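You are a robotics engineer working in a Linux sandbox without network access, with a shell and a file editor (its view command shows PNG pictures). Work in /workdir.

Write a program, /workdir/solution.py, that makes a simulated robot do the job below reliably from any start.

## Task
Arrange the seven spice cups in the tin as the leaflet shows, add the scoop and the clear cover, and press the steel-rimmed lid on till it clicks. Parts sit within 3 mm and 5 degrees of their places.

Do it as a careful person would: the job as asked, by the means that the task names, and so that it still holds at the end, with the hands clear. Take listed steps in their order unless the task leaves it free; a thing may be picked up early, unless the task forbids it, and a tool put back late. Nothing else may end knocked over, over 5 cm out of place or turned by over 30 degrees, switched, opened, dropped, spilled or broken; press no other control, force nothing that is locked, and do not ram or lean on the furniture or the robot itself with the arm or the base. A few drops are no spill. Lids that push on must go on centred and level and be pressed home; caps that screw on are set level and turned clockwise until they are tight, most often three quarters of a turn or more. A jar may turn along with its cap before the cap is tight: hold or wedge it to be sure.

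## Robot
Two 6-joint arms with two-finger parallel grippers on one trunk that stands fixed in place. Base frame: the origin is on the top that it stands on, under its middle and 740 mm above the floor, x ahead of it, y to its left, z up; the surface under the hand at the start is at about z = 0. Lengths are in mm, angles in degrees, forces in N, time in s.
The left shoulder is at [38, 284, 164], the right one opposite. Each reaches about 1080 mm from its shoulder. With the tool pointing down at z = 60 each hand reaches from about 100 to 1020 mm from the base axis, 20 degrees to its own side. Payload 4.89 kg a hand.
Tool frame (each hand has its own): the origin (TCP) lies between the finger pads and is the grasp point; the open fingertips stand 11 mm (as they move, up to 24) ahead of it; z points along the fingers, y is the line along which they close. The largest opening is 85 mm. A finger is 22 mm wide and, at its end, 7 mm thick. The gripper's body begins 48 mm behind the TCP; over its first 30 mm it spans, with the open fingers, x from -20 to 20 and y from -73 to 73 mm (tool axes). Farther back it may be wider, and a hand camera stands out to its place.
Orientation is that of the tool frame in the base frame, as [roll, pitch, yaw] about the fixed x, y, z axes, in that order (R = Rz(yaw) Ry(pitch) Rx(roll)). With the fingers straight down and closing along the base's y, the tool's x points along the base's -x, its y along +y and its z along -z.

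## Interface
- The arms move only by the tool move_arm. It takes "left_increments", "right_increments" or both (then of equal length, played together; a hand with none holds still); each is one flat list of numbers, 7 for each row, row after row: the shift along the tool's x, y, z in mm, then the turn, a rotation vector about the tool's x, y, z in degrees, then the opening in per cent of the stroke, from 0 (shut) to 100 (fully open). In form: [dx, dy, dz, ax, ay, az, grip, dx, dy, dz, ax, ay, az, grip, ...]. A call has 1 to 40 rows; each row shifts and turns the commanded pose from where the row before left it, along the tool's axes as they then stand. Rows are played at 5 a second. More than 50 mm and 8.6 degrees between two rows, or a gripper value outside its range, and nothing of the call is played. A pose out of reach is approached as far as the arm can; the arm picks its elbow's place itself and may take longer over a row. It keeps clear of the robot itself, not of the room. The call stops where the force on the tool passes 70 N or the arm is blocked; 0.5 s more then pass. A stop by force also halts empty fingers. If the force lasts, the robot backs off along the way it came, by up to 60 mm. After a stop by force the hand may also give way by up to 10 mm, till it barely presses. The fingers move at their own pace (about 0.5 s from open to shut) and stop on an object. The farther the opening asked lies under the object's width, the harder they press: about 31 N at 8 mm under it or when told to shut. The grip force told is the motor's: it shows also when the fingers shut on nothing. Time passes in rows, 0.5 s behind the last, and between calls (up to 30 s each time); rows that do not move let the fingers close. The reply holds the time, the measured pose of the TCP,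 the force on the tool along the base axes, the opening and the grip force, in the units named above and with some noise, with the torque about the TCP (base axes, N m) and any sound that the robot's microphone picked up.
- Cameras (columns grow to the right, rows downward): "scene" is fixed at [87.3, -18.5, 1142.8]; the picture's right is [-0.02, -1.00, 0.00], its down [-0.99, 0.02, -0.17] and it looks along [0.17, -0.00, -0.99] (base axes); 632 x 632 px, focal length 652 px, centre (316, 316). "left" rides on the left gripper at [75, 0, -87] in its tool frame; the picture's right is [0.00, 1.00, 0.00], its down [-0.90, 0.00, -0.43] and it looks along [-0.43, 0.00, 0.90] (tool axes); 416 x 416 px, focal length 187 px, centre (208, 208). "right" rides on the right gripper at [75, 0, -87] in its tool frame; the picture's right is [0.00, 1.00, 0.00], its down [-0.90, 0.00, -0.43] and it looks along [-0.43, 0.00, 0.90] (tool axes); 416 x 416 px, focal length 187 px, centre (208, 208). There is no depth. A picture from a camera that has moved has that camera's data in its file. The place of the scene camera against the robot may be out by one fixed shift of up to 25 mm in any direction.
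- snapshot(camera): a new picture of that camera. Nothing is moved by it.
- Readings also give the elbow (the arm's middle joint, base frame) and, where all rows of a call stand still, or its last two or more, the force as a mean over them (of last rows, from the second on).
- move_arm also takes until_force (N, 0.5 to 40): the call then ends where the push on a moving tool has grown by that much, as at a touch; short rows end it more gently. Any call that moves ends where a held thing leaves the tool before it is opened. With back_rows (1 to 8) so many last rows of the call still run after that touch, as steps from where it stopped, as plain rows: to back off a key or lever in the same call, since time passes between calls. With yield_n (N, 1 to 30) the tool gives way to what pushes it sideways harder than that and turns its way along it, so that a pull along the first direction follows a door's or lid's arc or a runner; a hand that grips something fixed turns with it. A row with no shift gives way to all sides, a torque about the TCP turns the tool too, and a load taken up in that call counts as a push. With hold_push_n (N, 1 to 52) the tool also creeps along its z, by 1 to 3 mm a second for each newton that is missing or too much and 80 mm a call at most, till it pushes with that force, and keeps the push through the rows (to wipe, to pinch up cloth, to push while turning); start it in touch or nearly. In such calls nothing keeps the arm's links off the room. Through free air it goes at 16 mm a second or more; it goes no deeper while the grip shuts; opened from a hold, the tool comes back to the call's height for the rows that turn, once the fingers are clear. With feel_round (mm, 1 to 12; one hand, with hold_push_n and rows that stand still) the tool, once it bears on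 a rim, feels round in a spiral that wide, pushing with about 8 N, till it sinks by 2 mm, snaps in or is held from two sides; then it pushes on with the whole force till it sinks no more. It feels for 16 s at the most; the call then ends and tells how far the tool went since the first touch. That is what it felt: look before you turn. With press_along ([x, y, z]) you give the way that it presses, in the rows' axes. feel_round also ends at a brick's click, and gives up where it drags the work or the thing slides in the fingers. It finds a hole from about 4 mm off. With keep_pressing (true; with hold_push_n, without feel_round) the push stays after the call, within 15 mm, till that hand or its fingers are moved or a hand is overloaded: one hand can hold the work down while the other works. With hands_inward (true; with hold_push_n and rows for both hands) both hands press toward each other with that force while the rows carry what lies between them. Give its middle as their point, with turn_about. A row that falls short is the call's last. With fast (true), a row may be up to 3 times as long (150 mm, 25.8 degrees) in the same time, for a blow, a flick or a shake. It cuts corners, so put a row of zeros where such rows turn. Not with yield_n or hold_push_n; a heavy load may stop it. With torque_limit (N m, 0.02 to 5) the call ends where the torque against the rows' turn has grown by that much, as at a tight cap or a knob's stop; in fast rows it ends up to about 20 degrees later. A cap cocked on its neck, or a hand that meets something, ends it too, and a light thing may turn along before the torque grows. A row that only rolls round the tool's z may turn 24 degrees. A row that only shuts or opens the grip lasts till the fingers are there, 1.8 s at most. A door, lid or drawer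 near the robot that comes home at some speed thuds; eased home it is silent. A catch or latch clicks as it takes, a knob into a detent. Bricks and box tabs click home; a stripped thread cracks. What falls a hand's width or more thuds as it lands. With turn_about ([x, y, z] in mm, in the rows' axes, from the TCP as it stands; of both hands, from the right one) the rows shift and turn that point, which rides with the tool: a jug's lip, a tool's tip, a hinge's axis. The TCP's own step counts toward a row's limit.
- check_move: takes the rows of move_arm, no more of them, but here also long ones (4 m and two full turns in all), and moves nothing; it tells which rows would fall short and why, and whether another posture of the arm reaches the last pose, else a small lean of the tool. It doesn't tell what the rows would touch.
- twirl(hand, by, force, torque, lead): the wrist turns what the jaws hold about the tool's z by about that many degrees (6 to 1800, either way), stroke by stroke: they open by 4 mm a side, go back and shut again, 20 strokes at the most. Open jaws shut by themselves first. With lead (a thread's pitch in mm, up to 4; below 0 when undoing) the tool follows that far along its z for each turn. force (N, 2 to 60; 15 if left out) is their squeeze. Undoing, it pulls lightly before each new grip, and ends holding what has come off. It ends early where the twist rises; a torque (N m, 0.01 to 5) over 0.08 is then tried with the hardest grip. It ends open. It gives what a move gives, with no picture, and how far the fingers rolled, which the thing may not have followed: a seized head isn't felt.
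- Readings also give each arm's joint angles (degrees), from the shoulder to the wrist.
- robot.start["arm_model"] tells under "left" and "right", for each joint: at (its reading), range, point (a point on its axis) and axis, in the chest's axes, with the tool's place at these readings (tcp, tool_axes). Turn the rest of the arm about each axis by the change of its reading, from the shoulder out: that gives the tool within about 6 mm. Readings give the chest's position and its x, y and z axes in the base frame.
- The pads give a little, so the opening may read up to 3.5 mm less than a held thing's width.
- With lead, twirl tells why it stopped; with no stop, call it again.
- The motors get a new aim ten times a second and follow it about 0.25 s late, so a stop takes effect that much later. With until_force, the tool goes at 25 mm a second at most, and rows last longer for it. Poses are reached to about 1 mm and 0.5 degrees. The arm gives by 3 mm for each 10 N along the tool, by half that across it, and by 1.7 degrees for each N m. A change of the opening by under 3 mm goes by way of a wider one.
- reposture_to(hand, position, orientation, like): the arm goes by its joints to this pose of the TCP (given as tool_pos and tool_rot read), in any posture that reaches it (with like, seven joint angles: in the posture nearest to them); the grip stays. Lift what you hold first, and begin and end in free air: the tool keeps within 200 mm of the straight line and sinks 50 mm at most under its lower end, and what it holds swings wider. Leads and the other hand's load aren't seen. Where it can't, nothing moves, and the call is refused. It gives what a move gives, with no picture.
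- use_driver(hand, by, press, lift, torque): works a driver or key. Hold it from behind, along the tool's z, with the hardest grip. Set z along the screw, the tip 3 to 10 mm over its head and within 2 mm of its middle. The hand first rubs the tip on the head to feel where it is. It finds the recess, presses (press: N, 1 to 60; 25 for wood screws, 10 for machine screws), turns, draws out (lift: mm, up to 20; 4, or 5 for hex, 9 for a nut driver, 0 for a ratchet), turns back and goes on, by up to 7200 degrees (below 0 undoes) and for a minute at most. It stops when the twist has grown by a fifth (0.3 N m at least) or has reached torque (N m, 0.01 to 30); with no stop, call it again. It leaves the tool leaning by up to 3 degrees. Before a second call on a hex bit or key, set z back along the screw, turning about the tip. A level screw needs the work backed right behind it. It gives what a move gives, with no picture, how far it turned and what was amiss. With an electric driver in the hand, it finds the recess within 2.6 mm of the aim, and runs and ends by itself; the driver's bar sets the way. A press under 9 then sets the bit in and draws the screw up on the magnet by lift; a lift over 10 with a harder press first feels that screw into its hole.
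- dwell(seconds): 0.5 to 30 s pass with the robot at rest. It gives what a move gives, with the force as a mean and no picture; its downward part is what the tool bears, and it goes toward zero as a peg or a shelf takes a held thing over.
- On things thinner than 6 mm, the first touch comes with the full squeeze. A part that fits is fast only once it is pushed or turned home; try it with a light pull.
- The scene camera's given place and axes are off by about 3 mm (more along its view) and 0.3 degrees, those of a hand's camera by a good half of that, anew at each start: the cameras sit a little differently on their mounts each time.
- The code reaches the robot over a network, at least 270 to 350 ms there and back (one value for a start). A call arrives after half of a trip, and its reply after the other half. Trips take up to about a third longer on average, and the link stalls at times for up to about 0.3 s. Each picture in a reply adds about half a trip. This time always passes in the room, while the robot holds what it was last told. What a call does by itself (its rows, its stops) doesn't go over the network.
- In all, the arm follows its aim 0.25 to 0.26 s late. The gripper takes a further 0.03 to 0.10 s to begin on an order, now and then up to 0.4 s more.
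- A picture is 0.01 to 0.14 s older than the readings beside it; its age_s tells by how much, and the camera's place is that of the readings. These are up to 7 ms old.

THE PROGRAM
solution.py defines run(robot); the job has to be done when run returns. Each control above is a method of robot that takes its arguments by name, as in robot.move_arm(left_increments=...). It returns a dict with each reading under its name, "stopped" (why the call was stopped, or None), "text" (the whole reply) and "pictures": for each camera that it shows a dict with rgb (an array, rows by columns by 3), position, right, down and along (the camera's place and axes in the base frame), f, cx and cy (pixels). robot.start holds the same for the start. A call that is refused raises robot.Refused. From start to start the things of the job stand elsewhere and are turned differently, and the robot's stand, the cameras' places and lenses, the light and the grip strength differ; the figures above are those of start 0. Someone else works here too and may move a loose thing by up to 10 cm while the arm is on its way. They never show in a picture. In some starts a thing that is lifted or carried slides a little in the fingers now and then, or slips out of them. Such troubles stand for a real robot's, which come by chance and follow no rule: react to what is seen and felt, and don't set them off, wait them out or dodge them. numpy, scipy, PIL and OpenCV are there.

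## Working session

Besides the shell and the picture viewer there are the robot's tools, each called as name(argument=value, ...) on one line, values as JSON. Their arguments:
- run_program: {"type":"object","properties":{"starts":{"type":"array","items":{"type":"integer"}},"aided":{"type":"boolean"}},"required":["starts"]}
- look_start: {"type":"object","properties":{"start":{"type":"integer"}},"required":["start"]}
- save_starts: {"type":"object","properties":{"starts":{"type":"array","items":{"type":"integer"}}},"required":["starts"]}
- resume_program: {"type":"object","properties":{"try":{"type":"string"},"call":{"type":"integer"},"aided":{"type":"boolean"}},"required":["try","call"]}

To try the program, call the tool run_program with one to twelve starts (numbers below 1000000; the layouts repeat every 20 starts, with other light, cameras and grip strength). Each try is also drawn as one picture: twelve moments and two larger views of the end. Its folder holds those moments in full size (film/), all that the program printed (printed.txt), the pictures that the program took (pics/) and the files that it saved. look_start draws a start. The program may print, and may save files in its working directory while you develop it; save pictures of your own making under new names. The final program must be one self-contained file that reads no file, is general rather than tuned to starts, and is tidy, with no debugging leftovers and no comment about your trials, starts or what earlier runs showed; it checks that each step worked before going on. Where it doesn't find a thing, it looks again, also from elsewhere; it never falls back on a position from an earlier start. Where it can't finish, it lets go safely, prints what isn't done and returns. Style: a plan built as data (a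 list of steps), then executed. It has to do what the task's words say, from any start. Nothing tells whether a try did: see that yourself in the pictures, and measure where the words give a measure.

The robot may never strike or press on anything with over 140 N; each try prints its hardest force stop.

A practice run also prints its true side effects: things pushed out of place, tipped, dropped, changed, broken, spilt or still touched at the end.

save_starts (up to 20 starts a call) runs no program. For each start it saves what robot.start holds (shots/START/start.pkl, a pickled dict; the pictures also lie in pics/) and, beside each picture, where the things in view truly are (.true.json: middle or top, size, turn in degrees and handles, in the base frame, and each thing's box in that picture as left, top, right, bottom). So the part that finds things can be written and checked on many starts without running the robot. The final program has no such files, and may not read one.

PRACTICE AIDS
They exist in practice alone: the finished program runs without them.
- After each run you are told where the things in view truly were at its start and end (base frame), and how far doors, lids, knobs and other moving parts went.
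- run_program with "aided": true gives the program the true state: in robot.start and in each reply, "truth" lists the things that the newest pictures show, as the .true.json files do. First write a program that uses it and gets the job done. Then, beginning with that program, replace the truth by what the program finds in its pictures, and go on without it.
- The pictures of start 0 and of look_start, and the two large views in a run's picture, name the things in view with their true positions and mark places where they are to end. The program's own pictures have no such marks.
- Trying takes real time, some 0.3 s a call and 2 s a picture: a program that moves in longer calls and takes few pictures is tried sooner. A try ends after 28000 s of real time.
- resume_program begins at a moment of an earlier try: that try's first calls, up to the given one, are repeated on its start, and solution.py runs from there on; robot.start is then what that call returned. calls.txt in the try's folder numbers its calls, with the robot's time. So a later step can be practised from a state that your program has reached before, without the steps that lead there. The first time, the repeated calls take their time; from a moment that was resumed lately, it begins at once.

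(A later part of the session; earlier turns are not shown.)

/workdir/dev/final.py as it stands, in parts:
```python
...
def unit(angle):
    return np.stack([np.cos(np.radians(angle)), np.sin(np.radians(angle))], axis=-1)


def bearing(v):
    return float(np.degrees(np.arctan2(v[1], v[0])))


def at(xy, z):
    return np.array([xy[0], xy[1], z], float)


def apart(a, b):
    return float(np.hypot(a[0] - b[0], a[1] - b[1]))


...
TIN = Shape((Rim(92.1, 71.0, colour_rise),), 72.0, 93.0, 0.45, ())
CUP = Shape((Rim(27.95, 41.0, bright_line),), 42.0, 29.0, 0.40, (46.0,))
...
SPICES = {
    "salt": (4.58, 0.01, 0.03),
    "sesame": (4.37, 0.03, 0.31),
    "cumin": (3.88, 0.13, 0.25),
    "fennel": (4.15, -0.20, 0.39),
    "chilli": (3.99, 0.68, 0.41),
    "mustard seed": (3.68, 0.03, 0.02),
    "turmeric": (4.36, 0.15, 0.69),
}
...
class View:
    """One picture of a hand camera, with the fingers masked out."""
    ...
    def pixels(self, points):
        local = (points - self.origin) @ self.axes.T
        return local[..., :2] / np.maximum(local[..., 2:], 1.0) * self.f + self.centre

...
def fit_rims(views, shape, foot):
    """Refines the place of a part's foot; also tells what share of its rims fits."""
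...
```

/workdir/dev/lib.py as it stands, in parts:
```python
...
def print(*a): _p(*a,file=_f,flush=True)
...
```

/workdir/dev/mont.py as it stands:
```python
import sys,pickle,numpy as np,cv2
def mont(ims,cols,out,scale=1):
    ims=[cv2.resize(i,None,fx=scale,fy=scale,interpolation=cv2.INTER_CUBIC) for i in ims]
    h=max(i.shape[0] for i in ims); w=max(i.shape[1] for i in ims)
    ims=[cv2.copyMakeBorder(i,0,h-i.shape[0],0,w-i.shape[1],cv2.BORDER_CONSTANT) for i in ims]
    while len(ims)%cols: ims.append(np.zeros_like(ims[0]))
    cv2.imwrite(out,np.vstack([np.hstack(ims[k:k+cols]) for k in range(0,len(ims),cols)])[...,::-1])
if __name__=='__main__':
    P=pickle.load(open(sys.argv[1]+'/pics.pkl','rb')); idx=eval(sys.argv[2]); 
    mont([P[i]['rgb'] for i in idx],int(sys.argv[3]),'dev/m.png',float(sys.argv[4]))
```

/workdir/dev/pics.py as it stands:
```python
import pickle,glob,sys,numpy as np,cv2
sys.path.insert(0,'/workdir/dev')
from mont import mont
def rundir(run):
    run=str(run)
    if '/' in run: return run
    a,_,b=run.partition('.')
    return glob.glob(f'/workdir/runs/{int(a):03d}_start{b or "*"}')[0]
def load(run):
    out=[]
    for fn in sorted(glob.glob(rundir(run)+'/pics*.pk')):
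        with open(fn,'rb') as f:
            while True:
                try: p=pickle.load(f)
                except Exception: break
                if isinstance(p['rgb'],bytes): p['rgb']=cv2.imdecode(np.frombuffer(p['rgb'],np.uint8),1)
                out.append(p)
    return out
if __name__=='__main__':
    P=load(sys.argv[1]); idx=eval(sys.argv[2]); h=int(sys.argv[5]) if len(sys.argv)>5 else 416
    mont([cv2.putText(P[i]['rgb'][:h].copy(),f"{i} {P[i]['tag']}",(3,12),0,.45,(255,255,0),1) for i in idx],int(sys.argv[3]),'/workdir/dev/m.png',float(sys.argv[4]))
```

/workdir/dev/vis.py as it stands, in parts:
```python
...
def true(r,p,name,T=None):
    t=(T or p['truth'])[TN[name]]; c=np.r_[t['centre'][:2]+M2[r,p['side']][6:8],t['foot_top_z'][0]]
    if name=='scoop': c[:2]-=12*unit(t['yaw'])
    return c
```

```bash
cd /workdir/runs; awk '/^STEP scoop 1/,/^STEP scoop 4/' 020_start9/log.txt | grep -v "see \(sa\|se\|cu\|fe\|ch\|mu\|tu\|tin\)" | cut -c1-260
```

```text
STEP scoop 1
  choice right (180.0, 0.0, np.float64(283.5), np.float64(-90.0))
  m 797.4 r 32  [ 54.1 286.8 117.7] -256.5 w 18.1 F [0.5, 0.9, -0.7]  right hand out of reach, approached as far as the arm can=row 32 (row 32: the arm would meet the other arm; short by 13.0 mm and 0.0 degrees)
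  m 798.4 r 1  [ 56.  285.2 106.2] -256.6 w 18.1 F [-0.1, 0.5, -0.4] 
  pic 91 pick bring scoop
    rec 1 scoo 0.70 h0.72 rest 0.27
    see scoop [ 61.5 261.7  -0.2] 287.0 err [-0.6 -0.9 -0.2]
  m 801.1 r 11 {'until_force': 4.0} [ 56.  285.3 103.6] -256.6 w 18.1 F [-0.6, 0.7, -0.3]  right hand out of reach, approached as far as the arm can=row 2 (row 2: the arm would meet the other arm; short by 5.0 mm and 0.0 degrees)
  pic 92 pick bring scoop
    rec 1 scoo 0.71 h0.70 rest 0.27
    see scoop [ 61.5 261.7   0.2] 286.0 err [-0.6 -0.9  0.2]
    see scoop [ 61.5 261.7   0.1] 286.0 err [-0.6 -1.   0.1]
  m 806.5 r 16 {'until_force': 4.0} [ 66.  238.7 104. ] -257.1 w 18.1 F [-0.7, -0.5, -0.2] 
  m 810.8 r 16 {'until_force': 4.0} [ 68.1 240.   56. ] -257.1 w 18.1 F [-0.5, -0.1, -0.4] 
  m 812.9 r 6 {'until_force': 4.0} [ 67.2 240.1  39. ] -257.1 w 18.1 F [0.1, 0.5, -0.4] 
  m 814.6 r 3  [ 67.2 240.   39.4] -257.1 w 0.0 F [-0.1, 1.0, 2.0] 
  m 816.3 r 3  [ 67.2 240.1  39.4] -257.1 w 18.0 F [-1.0, 0.6, 0.3] 
SETBACK the fingers did not close on it
  m 818.3 r 5  [ 68.  240.   59.5] -257.1 w 18.0 F [0.2, 0.2, 0.2] 
  m 819.4 r 1  [ 67.2 239.8  56.3] -254.3 w 18.0 F [-0.2, -0.3, 0.2] 
  m 821.9 r 8  [ 67.  239.4 149.4] -254.3 w 18.0 F [0.6, 0.8, -0.3] 
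STEP scoop 2
  m 826.3 r 14  [301.3 -56.9 149.5] -186.3 w 0.0 F [-0.2, 0.2, -0.2] 
    T spice scoop [67.0, 253.0, 8.0] -77.0 0
  pic 93 circle_tin inspect scoop
    rec 1 tin 0.61 rest 0.00
  m 831.5 r 14  [303.6 -57.5 149.1] 84.1 w 0.0 F [0.3, -1.1, -0.3] 
  pic 94 circle_tin inspect scoop
    rec 1 tin 0.59 rest 0.00
  m 836.5 r 14  [302.9 -57.7 148.9] -6.3 w 0.0 F [-0.4, 0.7, -0.2] 
  pic 95 circle_tin inspect scoop
    rec 1 tin 0.56 rest 0.00
  m 841.5 r 14  [303.1 -57.3 148.9] -96.1 w 0.0 F [1.1, -0.1, -0.7] 
  pic 96 circle_tin inspect scoop
    rec 1 tin 0.59 rest 0.00
    rec 4 salt 0.82 1.1/6.6 | sesa 0.75 0.4/4.5 | cumi 0.70 0.7/3.8 | fenn 0.75 1.0/6.0 | chil 0.79 0.5/13.9 | must 0.71 0.5/5.6 | turm 0.82 0.2/8.1 rest 0.20
  ERR 0.0 salt [ 0.1 -0.6  0.6] sesa [-0.  -0.1 -0.1] cumi [-1.3 -1.4 -0.4] fenn [-1.5  1.2 -0.3] chil [-0.2  0.9 -0.5] must [ 1.   0.  -0.5] turm [0.1 0.7 0. ]
  cannot right Pose(p=array([ 67.6, 240.5,  30.1]), yaw=np.float64(286.0), lean=0.0)
  choice right (180.0, 0.0, np.float64(286.0), np.float64(-90.0))
  m 852.5 r 32  [ 55.5 286.6 115.9] -254.2 w 17.9 F [-0.5, -0.6, 0.4]  right hand out of reach, approached as far as the arm can=row 32 (row 32: the arm would meet the other arm; short by 11.0 mm and 0.0 degrees)
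  m 853.5 r 1  [ 55.6 286.5 115.8] -254.2 w 17.9 F [0.5, 0.2, 0.5]  right hand out of reach, approached as far as the arm can=row 1 (row 1: the arm would meet the other arm; short by 11.0 mm and 0.0 degrees)
  m 854.6 r 1  [ 55.6 286.5 115.8] -254.2 w 17.9 F [0.0, -0.3, 0.4]  right hand out of reach, approached as far as the arm can=row 1 (row 1: the arm would meet the other arm; short by 11.0 mm and 0.0 degrees)
SETBACK the right hand did not get where it was sent
  m 856.7 r 6  [ 55.5 286.4 135.4] -254.2 w 17.9 F [0.2, 0.3, 0.3] 
  m 858.0 r 2  [ 55.4 286.1 150.2] -254.2 w 17.9 F [0.0, 1.1, 0.1] 
STEP scoop 3
  m 862.3 r 14  [304.4 -55.9 150.1] -185.9 w 0.0 F [0.7, 0.6, -0.1] 
  pic 97 circle_tin inspect scoop
    rec 1 tin 0.61 rest 0.00
  m 867.3 r 14  [304.  -57.1 149.8] 84.0 w 0.0 F [-0.5, -0.4, -0.8] 
  pic 98 circle_tin inspect scoop
    rec 1 tin 0.58 rest 0.00
  m 872.6 r 14  [304.5 -57.3 150. ] -6.1 w 0.0 F [-0.1, 0.3, -0.6] 
  pic 99 circle_tin inspect scoop
    rec 1 tin 0.58 rest 0.00
  m 877.5 r 14  [303.7 -57.  150.6] -95.9 w 0.0 F [0.4, 0.1, 0.0] 
  pic 100 circle_tin inspect scoop
    rec 1 tin 0.59 rest 0.00
    rec 4 salt 0.82 1.1/6.5 | sesa 0.74 0.4/4.5 | cumi 0.73 0.7/3.8 | fenn 0.74 1.0/6.0 | chil 0.80 0.6/13.9 | must 0.71 0.5/5.6 | turm 0.82 0.2/8.1 rest 0.20
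  ERR 0.0 salt [-0.2 -0.5 -0. ] sesa [ 0.  -0.2 -0.2] cumi [-1.3 -1.4 -0.5] fenn [-1.5  1.3 -0.3] chil [-0.2  0.9 -0.7] must [ 1.1 -0.  -0.9] turm [ 0.2  0.4 -0.4]
  cannot right Pose(p=array([ 67.6, 240.5,  30.1]), yaw=np.float64(286.0), lean=0.0)
  choice right (180.0, 0.0, np.float64(286.0), np.float64(-90.0))
  m 888.3 r 32  [ 55.1 284.3 104.3] -254.1 w 18.1 F [0.6, 0.2, -0.4] 
  pic 101 pick bring scoop
    rec 1 scoo 0.68 h0.71 rest 0.26
    see scoop [ 63.7 263.2   0.2] 284.0 err [-0.6 -1.5  0.2]
  m 890.8 r 11 {'until_force': 4.0} [ 55.5 283.9 103.3] -254.2 w 18.1 F [0.5, -0.1, -0.6]  right hand out of reach, approached as far as the arm can=row 1 (row 1: the arm would meet the other arm; short by 4.0 mm and 0.0 degrees)
  pic 102 pick bring scoop
    rec 1 scoo 0.69 h0.71 rest 0.26
    see scoop [ 63.7 263.5   0.3] 284.5 err [-0.6 -1.2  0.3]
    see scoop [ 63.6 263.4   0.2] 284.5 err [-0.7 -1.3  0.2]
  m 896.3 r 16 {'until_force': 4.0} [ 69.7 242.5 104.5] -253.7 w 18.1 F [0.3, 0.7, 0.5] 
  m 900.4 r 16 {'until_force': 4.0} [ 68.6 243.1  56.7] -253.7 w 18.1 F [-0.8, 0.4, -0.3] 
  m 902.5 r 6 {'until_force': 4.0} [ 69.6 242.4  38.6] -253.7 w 18.1 F [-0.7, 0.2, 0.4] 
  m 904.2 r 3  [ 69.4 242.   39.4] -253.7 w 0.1 F [0.3, 0.0, 3.2] 
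  m 905.9 r 3  [ 69.6 242.1  39. ] -253.7 w 18.3 F [-0.1, -0.2, 0.0] 
SETBACK the fingers did not close on it
  m 907.8 r 5  [ 69.1 241.6  59.3] -253.7 w 18.3 F [0.0, -0.8, -0.6] 
  m 908.8 r 1  [ 69.5 241.9  56.1] -255.4 w 18.3 F [-0.2, -0.3, 0.0] 
  m 911.3 r 8  [ 68.1 242.1 150.6] -255.4 w 18.3 F [-0.3, -0.1, 0.2] 
STEP scoop 4
```

```bash
cd /workdir/runs; for s in 8 11 13; do echo == $s; grep -B4 "SETBACK the tin" 020_start$s/log.txt | cut -c1-200 | head -16; done
```

```text
== 8
  m 335.9 r 12  [434.2   8.3 139. ] 80.3 w 4.8 F [0.1, 0.9, -0.3] 
    T fennel cup [408.0, 14.0, 109.0] 26.0 0
  pic 42 last_look bring fennel
    rec 1 tin MISSING rest 0.40
SETBACK the tin is not where it was
--
  m 438.9 r 12  [434.9   8.2 136.7] 80.6 w 4.8 F [-0.6, 0.2, -0.1] 
    T fennel cup [409.0, 13.0, 108.0] 28.0 0
  pic 55 last_look bring fennel
    rec 1 tin MISSING rest 0.39
SETBACK the tin is not where it was
--
  m 543.3 r 12  [433.5   8.3 138.9] 79.8 w 4.7 F [0.2, -0.5, -0.6] 
    T fennel cup [408.0, 14.0, 110.0] 29.0 0
  pic 68 last_look bring fennel
    rec 1 tin MISSING rest 0.39
== 11
  m 380.2 r 12  [378.4  19.9 138.4] 80.2 w 4.7 F [0.5, -0.3, 0.0] 
    T fennel cup [352.0, 24.0, 110.0] 110.0 0
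  pic 46 last_look bring fennel
    rec 1 tin MISSING rest 0.43
SETBACK the tin is not where it was
--
  m 487.2 r 12  [377.9  20.8 138.6] 80.0 w 4.9 F [-0.1, -0.3, -1.0] 
    T fennel cup [352.0, 25.0, 109.0] 109.0 0
  pic 59 last_look bring fennel
    rec 1 tin MISSING rest 0.44
SETBACK the tin is not where it was
--
  m 591.7 r 12  [380.6  21.2 137.7] 80.2 w 4.7 F [-0.8, 0.0, -0.7] 
    T fennel cup [355.0, 26.0, 109.0] 110.0 0
  pic 72 last_look bring fennel
    rec 1 tin MISSING rest 0.44
== 13
  m 398.4 r 12  [370.1 -44.3 137. ] 20.1 w 4.7 F [-0.4, 0.1, 0.1] 
    T chilli cup [362.0, -19.0, 109.0] -3.0 0
  pic 49 last_look bring chilli
    rec 1 tin MISSING rest 0.44
SETBACK the tin is not where it was
--
  m 500.6 r 12  [369.8 -43.  135.7] 20.4 w 4.9 F [0.2, 0.8, -0.6] 
    T chilli cup [361.0, -18.0, 107.0] -1.0 0
  pic 62 last_look bring chilli
    rec 1 tin MISSING rest 0.44
SETBACK the tin is not where it was
--
  m 602.4 r 12  [370.2 -42.1 138.1] 20.9 w 5.0 F [0.6, 1.1, 0.6] 
    T chilli cup [361.0, -17.0, 109.0] 1.0 0
  pic 75 last_look bring chilli
    rec 1 tin MISSING rest 0.45
```

```bash
cd /workdir/dev; cat > w1.py <<'E'
from pics import *
P=load('20.8'); Q=load('20.14')
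sel=[p for p in P if 'last_look' in p['tag']][:4]+[p for p in Q if 'last_look' in p['tag']][4:]
sel+= Q[-3:]
mont([cv2.putText(p['rgb'].copy(),p['tag'],(3,12),0,.45,(255,255,0),1) for p in sel],4,'/workdir/dev/m.png',.8)
E
python3 w1.py
```

```text
(no output)
```

View /workdir/dev/m.png

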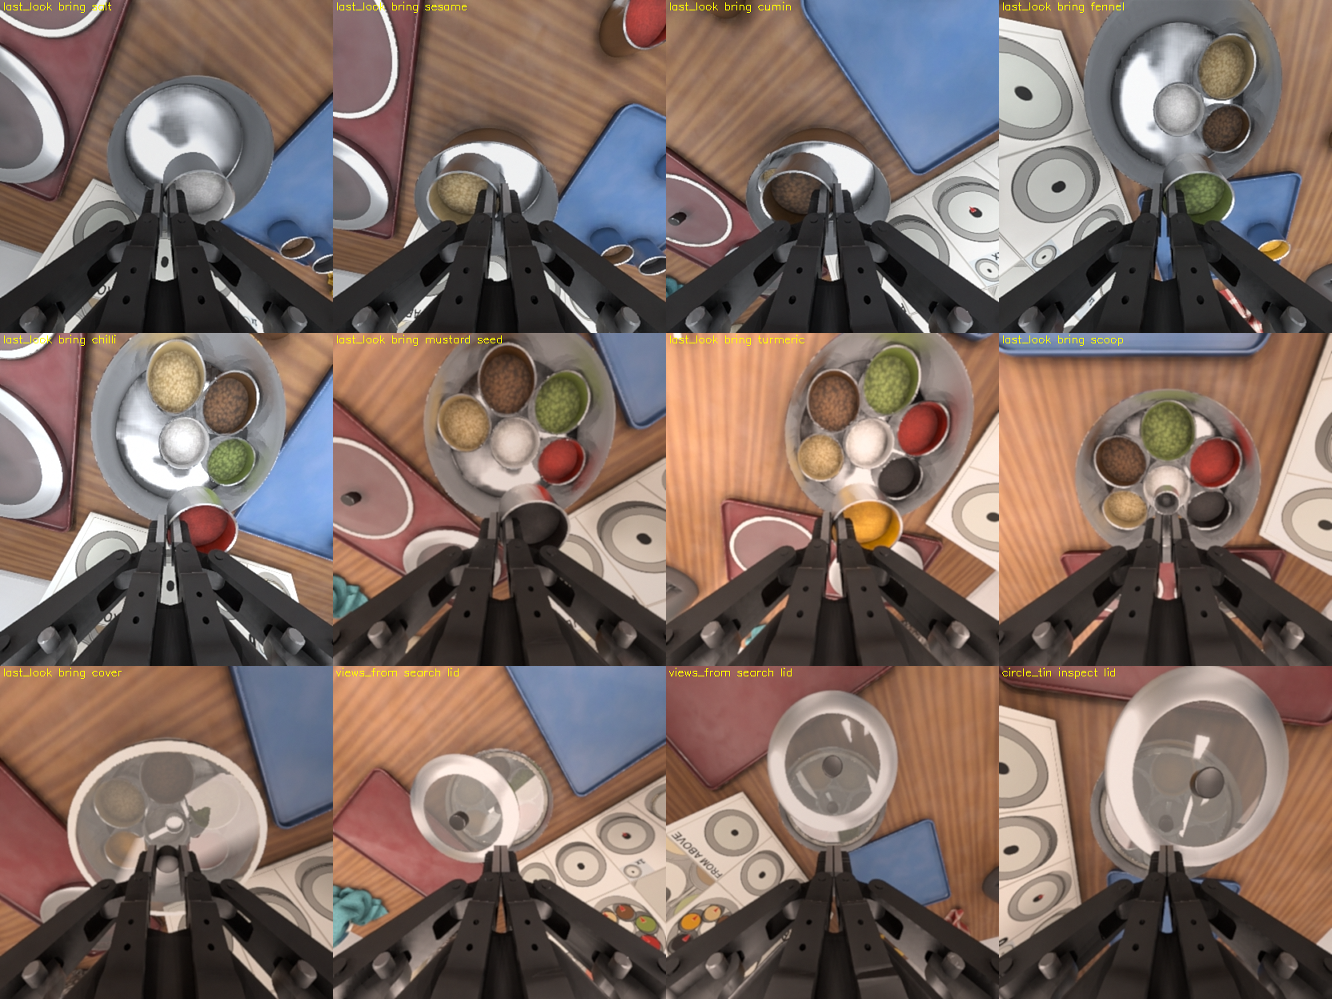

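```bash
cd /workdir/dev; cat > w2.py <<'E'
from pics import *
for f in ('a_head','b_parts','c_vision'): exec(open(f'/workdir/dev/src/{f}.py').read())
np.set_printoptions(suppress=True,precision=2,linewidth=200)
rng=np.random.default_rng(0)
R=[];F=[]
for s in (2,4,5,6,8,9,10,11,13,14,17,20):
    P=load(f'20.{s}')
    for p in P:
        if 'last_look' in p['tag'] and p['tag'].split()[-1] not in('cover','lid'):
            t=p['truth'].get('round spice tin')
            if not t: continue
            v=View(p,p['width'],p['mount']); c=at(t['centre'],0)
            f,sh=fit_rims([v],TIN,c)
            R.append((s,sh,apart(f,c),f[2]))
            for d in (6,10,20,40,70):
                c2=c+at(d*unit(rng.uniform(0,360)),0)
                f,sh=fit_rims([v],TIN,c2); F.append((d,sh,apart(f,c2),f[2]))
R=np.array(R);F=np.array(F)
print(len(R));print(np.percentile(R[:,1:],[0,2,10,50,90,98,100],axis=0))
for d in (6,10,20,40,70):
    G=F[F[:,0]==d]; print(d,np.percentile(G[:,1],[50,90,98,100]),'pass',np.sum((G[:,1]>.3)&(G[:,2]<4)))
print(R[np.argsort(R[:,1])[:6]]); print(R[np.argsort(-R[:,2])[:6]])
E
OMP_NUM_THREADS=1 python3 w2.py
```

```text
126
[[ 0.52  0.16 -1.01]
 [ 0.53  0.28 -0.62]
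 [ 0.55  0.48 -0.4 ]
 [ 0.66  0.97 -0.08]
 [ 0.72  1.39  0.2 ]
 [ 0.76  1.73  0.37]
 [ 0.77  1.89  0.49]]
6 [0.58 0.71 0.76 0.77] pass 5
10 [0.23 0.33 0.65 0.71] pass 7
20 [0.23 0.3  0.32 0.34] pass 11
40 [0.22 0.28 0.3  0.34] pass 3
70 [0.21 0.29 0.32 0.38] pass 4
[[ 4.    0.52  1.47 -0.4 ]
 [ 2.    0.53  0.5  -0.37]
 [20.    0.53  0.47 -0.34]
 [ 2.    0.53  0.76  0.21]
 [ 8.    0.53  1.17 -0.44]
 [ 5.    0.53  1.5   0.01]]
[[11.    0.55  1.89 -0.26]
 [ 9.    0.58  1.82  0.  ]
 [11.    0.56  1.74 -0.25]
 [ 6.    0.56  1.73 -0.46]
 [17.    0.56  1.69 -0.04]
 [ 6.    0.77  1.67  0.07]]
```

```bash
cd /workdir/runs; for d in 01[2-9]_* 020_*; do f=$d/log.txt; [ -f $f ] || f=$d/printed.txt; n=$(grep -c "left the tool" $f); [ $n -gt 0 ] && { echo "== $d"; grep -B2 -m1 "left the tool" $f | cut -c1-200; }; done; ls | wc -l; grep "T steel" 020_start14/log.txt 020_start2/log.txt; grep -A8 "^STEP lid 1" 020_start14/log.txt | head -3;  awk '/^STEP lid 1/,/^STEP lid 2/' 020_start14/log.txt | grep "  m " | tail -8 | cut -c1-200
```

```text
== 013_start2
    T sesame cup [360.0, 354.0, 85.0] 89.0 0
  pic 19 held sesame cup
  m 114.1 l 14  [383.  170.3 161.1] 22.6 w 0.0 27.7 F [0.2, -0.1, 0.5] stopped in row 10 (left hand): the held thing left the tool; the commanded pose is now the measured one
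== 014_start14
  m 58.4 r 7 {'until_force': 4} [427.3 188.4  61.2] 60.0 w 19.9 0.1 F [0.0, -0.5, 0.3] 
  m 59.9 r 2  [427.3 188.4  61.3] 60.0 w 4.8 37.5 F [0.7, 0.0, 0.6]  right_mean force=[0.26, 0.19, 0.23]
  m 62.3 r 6  [427.  188.4 122.1] 60.0 w 0.0 32.1 F [0.4, 0.0, -0.3] stopped in row 6 (right hand): the held thing left the tool; the commanded pose is now the measured one
== 015_start2
    T sesame cup [360.0, 353.0, 25.0] 89.0 0
  pic 25 gripped sesame cup
  m 135.4 l 6  [346.4 376.1 114.7] 29.6 w 0.0 29.0 F [0.0, -0.5, 0.4] stopped in row 6 (left hand): the held thing left the tool; the commanded pose is now the measured one
== 015_start20
    T mustard seed cup [448.0, 253.0, 84.0] 90.0 0
  pic 54 held mustard seed cup
  m 264.3 r 21  [480.8 137.  159.3] 33.8 w 0.1 32.2 F [-0.4, -0.2, -0.3] stopped in row 9 (right hand): the held thing left the tool; the commanded pose is now the measured one
== 019_start16
  m 690.1 r 6  [ 64.3 259.4 121.5] -256.0 w 22.2 F [0.3, 0.8, -0.9] 
  m 691.1 r 1  [ 63.8 260.4 117.9] -256.5 w 22.2 F [0.8, -0.1, -0.2] 
  m 693.4 r 24  [118.6 249.8 116.8] 84.9 w 0.0 F [-0.3, 0.8, 0.7] stopped in row 6 (right hand): the held thing left the tool; the commanded pose is now the measured one
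== 020_start14
  m 823.8 l 5  [ 511.3 -240.    71.6] -45.1 w 27.2 F [-0.1, 0.1, -1.4] 
  m 825.8 l 6  [ 511.3 -239.8  135.9] -45.1 w 27.2 F [0.2, -0.7, -1.6] 
  m 829.5 l 12  [386.5 -25.8 135.1] -31.3 w 0.0 F [0.3, -0.5, -0.1] stopped in row 12 (left hand): the held thing left the tool; the commanded pose is now the measured one
== 020_start2
  m 924.5 l 3  [ 498.5 -249.4   52.4] -45.1 w 27.1 F [-0.8, 0.4, 0.3] 
  m 926.4 l 5  [ 498.3 -249.    72.5] -45.1 w 27.1 F [-0.3, 0.4, -2.1] 
  m 928.5 l 6  [ 498.7 -250.5  123.4] -45.1 w 0.0 F [0.8, -0.9, 0.5] stopped in row 6 (left hand): the held thing left the tool; the commanded pose is now the measured one
55
020_start14/log.txt:    T steel-rimmed lid [370.0, -61.0, 84.0] 104.0 10
020_start2/log.txt:    T steel-rimmed lid [376.0, -4.0, 105.0] 106.0 0
STEP lid 1
  m 787.2 l 20  [399.   -3.1 149.7] -262.7 w 0.2 F [1.6, 0.5, -0.2] 
    T clear inner cover [399.0, -3.0, 57.0] 121.0 0
  m 823.8 l 5  [ 511.3 -240.    71.6] -45.1 w 27.2 F [-0.1, 0.1, -1.4] 
  m 825.8 l 6  [ 511.3 -239.8  135.9] -45.1 w 27.2 F [0.2, -0.7, -1.6] 
  m 829.5 l 12  [386.5 -25.8 135.1] -31.3 w 0.0 F [0.3, -0.5, -0.1] stopped in row 12 (left hand): the held thing left the tool; the commanded pose is now the measured one
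  m 831.3 l 3  [386.3 -26.3 135.1] -31.3 w 45.4 F [-0.4, -0.1, -0.6] 
  m 833.0 l 4  [387.2 -26.5 150.2] -31.3 w 45.4 F [-0.3, -0.3, 0.5] 
  m 834.0 l 1  [387.2 -26.5 150.1] -31.3 w 45.4 F [-0.3, 0.8, 0.6] 
  m 835.0 l 1  [387.2 -26.5 150.1] -31.3 w 45.4 F [0.0, -0.9, -0.7] 
  m 836.1 l 1  [387.2 -26.5 150.1] -31.3 w 45.4 F [1.0, -0.5, 0.4] 
```

```bash
cd /workdir/dev; cat > w3.py <<'E'
from pics import *
import pickle
TN={'tin':'round spice tin','scoop':'spice scoop','cover':'clear inner cover','lid':'steel-rimmed lid',**{s:s+' cup' for s in ["salt","sesame","cumin","fennel","chilli","mustard seed","turmeric"]}}
out=[]
for s in (2,4,5,6,8,9,10,11,13,14,17,20):
    P=load(f'20.{s}'); i=0; G=[]
    while i<len(P)-3:
        if all(p['tag'].startswith('circle_tin inspect') for p in P[i:i+4]):
            T={}
            for p in P[i:i+4]: T.update(p['truth'])
            G.append((s,i,P[i:i+4],T)); i+=4
        else: i+=1
    # keep distinct states
    last=None;K=[]
    for g in G:
        key=[(n,tuple(t['centre'])) for n,t in sorted(g[3].items()) if ('cup' in n or 'scoop' in n) and 'round spice tin' in g[3] and np.hypot(*np.subtract(t['centre'],g[3]['round spice tin']['centre'])[:2])<90]
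        if key and key!=last and g[2][0]['tag'].split()[-1]!='lid': K.append(g)
        last=key
    for g in K:
        for p in g[2]: p.pop('truth'); p['rgb']=cv2.imencode('.png',p['rgb'])[1].tobytes()
    pickle.dump(K,open(f'/tmp/insp{s}.pk','wb')); print(s,len(G),len(K))
E
python3 w3.py; python3 - <<'E'
import pickle
K=pickle.load(open('/tmp/insp2.pk','rb'))
for n,t in K[-1][3].items(): print(t)
E
```

```text
2 15 8
4 13 8
5 23 12
6 18 10
8 12 3
9 20 8
10 23 13
11 13 4
13 19 8
14 12 9
17 12 9
20 13 9
{'name': 'round spice tin', 'centre': [377.0, -6.0, 36.0], 'size': [185.0, 185.0, 72.0], 'yaw': -92.0, 'tilt': 0, 'foot_top_z': [0.0, 72.0]}
{'name': 'salt cup', 'centre': [377.0, -8.0, 25.0], 'size': [58.0, 58.0, 42.0], 'yaw': -173.0, 'tilt': 0, 'foot_top_z': [4.0, 46.0]}
{'name': 'turmeric cup', 'centre': [378.0, -65.0, 25.0], 'size': [58.0, 58.0, 42.0], 'yaw': -62.0, 'tilt': 0, 'foot_top_z': [4.0, 46.0]}
{'name': 'mustard seed cup', 'centre': [429.0, -36.0, 25.0], 'size': [58.0, 58.0, 42.0], 'yaw': 21.0, 'tilt': 0, 'foot_top_z': [4.0, 46.0]}
{'name': 'chilli cup', 'centre': [429.0, 26.0, 25.0], 'size': [58.0, 58.0, 42.0], 'yaw': -10.0, 'tilt': 0, 'foot_top_z': [4.0, 46.0]}
{'name': 'fennel cup', 'centre': [376.0, 55.0, 25.0], 'size': [58.0, 58.0, 42.0], 'yaw': 109.0, 'tilt': 0, 'foot_top_z': [4.0, 46.0]}
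{'name': 'cumin cup', 'centre': [325.0, 24.0, 25.0], 'size': [58.0, 58.0, 42.0], 'yaw': 82.0, 'tilt': 0, 'foot_top_z': [4.0, 46.0]}
{'name': 'sesame cup', 'centre': [326.0, -36.0, 25.0], 'size': [58.0, 58.0, 42.0], 'yaw': -41.0, 'tilt': 0, 'foot_top_z': [4.0, 46.0]}
{'name': 'spice scoop', 'centre': [377.0, -7.0, 36.0], 'size': [46.0, 22.0, 16.0], 'yaw': -90.0, 'tilt': 0, 'foot_top_z': [28.0, 44.0]}
{'name': 'clear inner cover', 'centre': [290.0, -255.0, 15.0], 'size': [176.0, 176.0, 21.0], 'yaw': 92.0, 'tilt': 0, 'foot_top_z': [4.0, 25.0]}
{'name': 'steel-rimmed lid', 'centre': [498.0, -249.0, 23.0], 'size': [193.0, 193.0, 38.0], 'yaw': 92.0, 'tilt': 0, 'foot_top_z': [4.0, 42.0]}
{'name': 'long maroon tray', 'centre': [398.0, -252.0, 7.0], 'size': [215.0, 410.0, 13.0], 'yaw': -88.0, 'tilt': 0, 'foot_top_z': [0.0, 13.0]}
{'name': 'spice tin leaflet', 'centre': [664.0, 100.0, 133.0], 'size': [420.0, 193.0, 265.0], 'yaw': -91.0, 'tilt': 0, 'foot_top_z': [0.0, 265.0]}
{'name': 'square blue tray', 'centre': [360.0, 265.0, 7.0], 'size': [275.0, 275.0, 13.0], 'yaw': -90.0, 'tilt': 0, 'foot_top_z': [0.0, 13.0]}
```

```bash
cd /workdir; python3 - <<'E'
import json,glob,re
for s in range(20):
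    fs=glob.glob(f'shots/{s}/pics/*scene*.true.json')+glob.glob(f'shots/{s}/*scene*.true.json')
    if not fs: print(s,'none'); continue
    T=json.load(open(fs[0])); T=T if isinstance(T,list) else T.get('things',T)
    d={t['name']:t for t in T}
    print(s,[(n.split()[-1],d[n]['centre'][:2],d[n].get('yaw')) for n in ('round spice tin','spice tin leaflet','square blue tray','long maroon tray','spice scoop') if n in d])
E
ls start0 start0/pics; ls
```

```text
0 [('tin', [335.0, -88.0], -3.0), ('leaflet', [635.0, 33.0], -89.0), ('tray', [360.0, 165.0], -90.0), ('tray', [397.0, -361.0], -93.0), ('scoop', [168.0, 290.0], -73.0)]
1 [('tin', [388.0, 0.0], -98.0), ('leaflet', [651.0, 141.0], -90.0), ('tray', [360.0, 265.0], -90.0), ('tray', [402.0, -235.0], -91.0), ('scoop', [162.0, 120.0], -115.0)]
2 [('tin', [374.0, -4.0], -93.0), ('leaflet', [664.0, 100.0], -91.0), ('tray', [360.0, 265.0], -90.0), ('tray', [398.0, -252.0], -88.0), ('scoop', [566.0, 359.0], -4.0)]
3 [('tin', [437.0, -1.0], -173.0), ('leaflet', [650.0, 110.0], -90.0), ('tray', [360.0, 265.0], -90.0), ('tray', [388.0, -273.0], -95.0), ('scoop', [197.0, 124.0], 42.0)]
4 [('tin', [369.0, -120.0], -95.0), ('leaflet', [664.0, 57.0], -91.0), ('tray', [365.0, 158.0], -90.0), ('tray', [417.0, -347.0], -90.0), ('scoop', [574.0, 312.0], -28.0)]
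5 [('tin', [375.0, 41.0], -92.0), ('leaflet', [638.0, 195.0], -90.0), ('tray', [360.0, 315.0], -90.0), ('tray', [406.0, -197.0], -90.0), ('scoop', [141.0, 161.0], 131.0)]
6 [('tin', [282.0, -92.0], 4.0), ('leaflet', [662.0, 4.0], -91.0), ('tray', [360.0, 165.0], -90.0), ('tray', [404.0, -345.0], -89.0), ('scoop', [526.0, -66.0], -95.0)]
7 [('tin', [358.0, -127.0], -88.0), ('leaflet', [633.0, 42.0], -97.0), ('tray', [360.0, 165.0], -90.0), ('tray', [400.0, -358.0], -92.0), ('scoop', [305.0, 91.0], -143.0)]
8 [('tin', [408.0, -48.0], -93.0), ('leaflet', [619.0, 61.0], -89.0), ('tray', [401.0, -295.0], -91.0), ('scoop', [554.0, 351.0], -147.0)]
9 [('tin', [304.0, -54.0], -90.0), ('leaflet', [590.0, 100.0], -97.0), ('tray', [310.0, 215.0], -90.0), ('tray', [362.0, -285.0], -89.0), ('scoop', [65.0, 251.0], -76.0)]
10 [('tin', [369.0, -38.0], -88.0), ('leaflet', [660.0, 58.0], -89.0), ('tray', [373.0, 235.0], -85.0), ('tray', [388.0, -327.0], -103.0), ('scoop', [518.0, 1.0], -89.0)]
11 [('tin', [355.0, -35.0], -92.0), ('leaflet', [655.0, 112.0], -89.0), ('tray', [360.0, 215.0], -90.0), ('tray', [400.0, -310.0], -90.0), ('scoop', [518.0, 7.0], 119.0)]
12 [('tin', [276.0, 12.0], 79.0), ('leaflet', [643.0, 88.0], -93.0), ('tray', [378.0, 295.0], -89.0), ('tray', [375.0, -288.0], -101.0), ('scoop', [353.0, 245.0], 81.0)]
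13 [('tin', [309.0, -49.0], -95.0), ('leaflet', [593.0, 82.0], -87.0), ('tray', [310.0, 215.0], -90.0), ('tray', [349.0, -281.0], -91.0), ('scoop', [241.0, 377.0], -17.0)]
14 [('tin', [401.0, -2.0], 167.0), ('leaflet', [655.0, 106.0], -91.0), ('tray', [360.0, 265.0], -90.0), ('tray', [411.0, -244.0], -88.0), ('scoop', [174.0, 66.0], -90.0)]
15 [('tin', [423.0, 12.0], 82.0), ('leaflet', [653.0, 117.0], -87.0), ('tray', [368.0, 286.0], -91.0), ('tray', [405.0, -240.0], -90.0), ('scoop', [286.0, 293.0], -22.0)]
16 [('tin', [324.0, 58.0], -95.0), ('leaflet', [579.0, 216.0], -88.0), ('tray', [310.0, 315.0], -90.0), ('tray', [345.0, -177.0], -90.0), ('scoop', [62.0, 273.0], 105.0)]
17 [('tin', [159.0, -205.0], 102.0), ('leaflet', [650.0, -26.0], -89.0), ('tray', [363.0, 78.0], -89.0), ('tray', [404.0, -450.0], -89.0), ('scoop', [153.0, 74.0], -53.0)]
18 [('tin', [283.0, -95.0], -6.0), ('leaflet', [664.0, 30.0], -91.0), ('tray', [360.0, 165.0], -90.0), ('tray', [406.0, -330.0], -89.0), ('scoop', [412.0, 338.0], -143.0)]
19 [('tin', [391.0, -53.0], -93.0), ('leaflet', [625.0, 72.0], -94.0), ('tray', [360.0, 215.0], -90.0), ('tray', [406.0, -287.0], -89.0), ('scoop', [450.0, 396.0], 81.0)]
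start0:
pics

start0/pics:
000_left.json
000_left.png
000_right.json
000_right.png
000_scene.json
000_scene.png
__pycache__
dev
pics
runs
shots
solution.py
start0
```

View /workdir/start0/pics/000_scene.png

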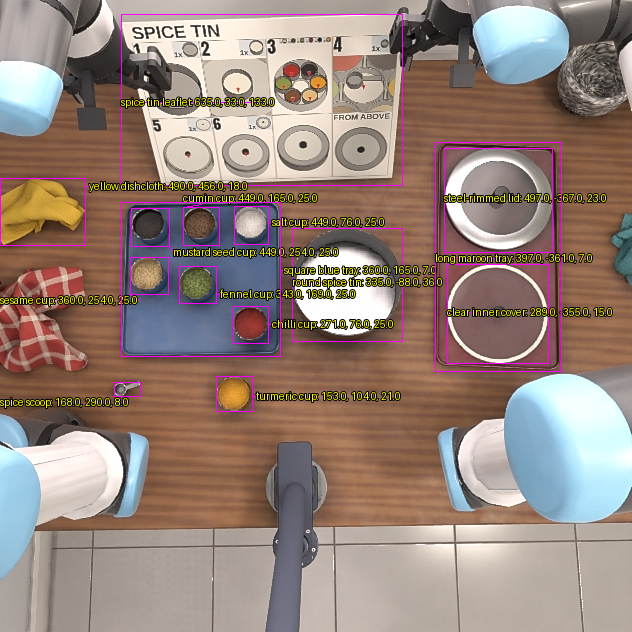

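```bash
cd /workdir/dev; cat > ins.py <<'E'
import pickle,sys
for f in ('a_head','b_parts','c_vision'): exec(open(f'/workdir/dev/src/{f}.py').read())
np.set_printoptions(suppress=True,precision=2,linewidth=200)
TN={'tin':'round spice tin','scoop':'spice scoop','cover':'clear inner cover','lid':'steel-rimmed lid',**{s:s+' cup' for s in SPICES}}
def tr(T,n):
    t=T[TN[n]]; c=np.r_[t['centre'][:2],t['foot_top_z'][0]]
    if n=='scoop': c[:2]-=12*unit(t['yaw'])
    return c
def cases(starts=(2,4,5,6,8,9,10,11,13,14,17,20)):
    for s in starts:
        for s,i,P,T in pickle.load(open(f'/tmp/insp{s}.pk','rb')):
            for p in P: p['rgb']=cv2.imdecode(np.frombuffer(p['rgb'],np.uint8),1)
            yield s,i,[View(p,p['width'],p['mount']) for p in P],T
E
cat > w4.py <<'E'
from ins import *
rng=np.random.default_rng(0); E={}
for s,i,V,T in cases():
    t0=tr(T,'tin'); tin,sh=fit_rims(V,TIN,t0+at(rng.normal(0,.7,2),0))
    for n in SPICES:
        if TN[n] in T and apart(tr(T,n),t0)<90:
            c0=tr(T,n); c,sh=fit_rims(V,CUP,c0+at(rng.normal(0,.5,2),0))
            e=(c-c0)-at(tin-t0,0); rad=unit(bearing(c0-t0))
            E.setdefault(n,[]).append((s,i,*e,e[:2]@rad,sh))
for n,e in E.items():
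    e=np.array(e); print(n,len(e),'mean',e[:,2:].mean(0),'sd',e[:,2:].std(0),'max',np.hypot(e[:,2],e[:,3]).max())
e=np.array(E['salt']); print(e[np.argsort(-np.hypot(e[:,2],e[:,3]))[:10]])
E
OMP_NUM_THREADS=1 python3 w4.py
```

```text
salt 101 mean [ 0.66 -0.09  1.55 -0.21  0.49] sd [0.55 0.49 1.25 0.73 0.06] max 2.0541097238289243
sesame 87 mean [ 0.42  0.15  0.65 -0.44  0.62] sd [0.49 0.41 0.58 0.54 0.04] max 2.006341061236638
cumin 71 mean [-0.06  0.18 -0.55  0.14  0.74] sd [0.47 0.54 0.37 0.36 0.07] max 1.26921984584972
fennel 58 mean [ 0.26 -0.09 -0.08 -0.09  0.56] sd [0.46 0.46 0.49 0.46 0.05] max 1.2456416315045347
chilli 46 mean [ 0.11 -0.2  -0.37 -0.01  0.69] sd [0.45 0.39 0.51 0.47 0.04] max 1.237673699159335
mustard seed 36 mean [ 0.2  -0.1  -0.66  0.22  0.71] sd [0.5  0.39 0.42 0.43 0.06] max 1.1125728703997244
turmeric 25 mean [ 0.12 -0.21 -0.25  0.21  0.55] sd [0.46 0.33 0.38 0.34 0.06] max 0.998508382677083
[[ 11.    29.     2.01   0.43   2.53  -2.01   0.55]
 [ 10.   112.     1.71  -0.96   2.06  -0.96   0.4 ]
 [  6.    60.     0.28  -1.81   1.65  -1.81   0.45]
 [ 10.   108.     1.48  -0.92   1.49  -0.92   0.41]
 [ 11.    33.     1.68   0.43   2.94  -1.68   0.52]
 [  8.    29.     1.7   -0.08   2.07   1.7    0.44]
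 [  6.   152.     1.63   0.11   1.46  -1.63   0.53]
 [  9.    49.     1.4   -0.66   1.64   0.66   0.52]
 [ 17.    26.     1.3    0.72   1.32  -1.43   0.48]
 [  8.    36.     1.43  -0.31   1.97   1.43   0.52]]
```

```bash
cd /workdir/dev; cat > w5.py <<'E'
from ins import *
from mont import mont
ims=[]
for s,i,V,T in cases((11,10,6,20)):
    if (s,i) in ((11,29),(10,112),(6,60)) or (s==20 and 'scoop' in ' '.join(n for n in T if apart(T[n]['centre'],T[TN['tin']]['centre'])<30) and len(ims)<16):
        c=tr(T,'salt'); t0=tr(T,'tin'); tin,_=fit_rims(V,TIN,t0); c=c+at(tin-t0,0)
        g=np.arange(-40,40,.25); X,Y=np.meshgrid(g,g,indexing='ij'); pts=np.dstack([c[0]-X,c[1]-Y,np.full_like(X,45.)])
        for v in V:
            im=(cv2.remap(v.rgb,v.pixels(pts).astype(np.float32),None,cv2.INTER_CUBIC).clip(0,1)*255).astype(np.uint8)
            for a in range(0,360,15):
                q=160+27.95*4*unit(a); cv2.circle(im,(int(q[0]),int(q[1])),1,(255,0,0),-1)
            ims.append(im)
mont(ims[:16],4,'/workdir/dev/m.png',1)
E
OMP_NUM_THREADS=1 python3 w5.py
```

```text
(no output)
```

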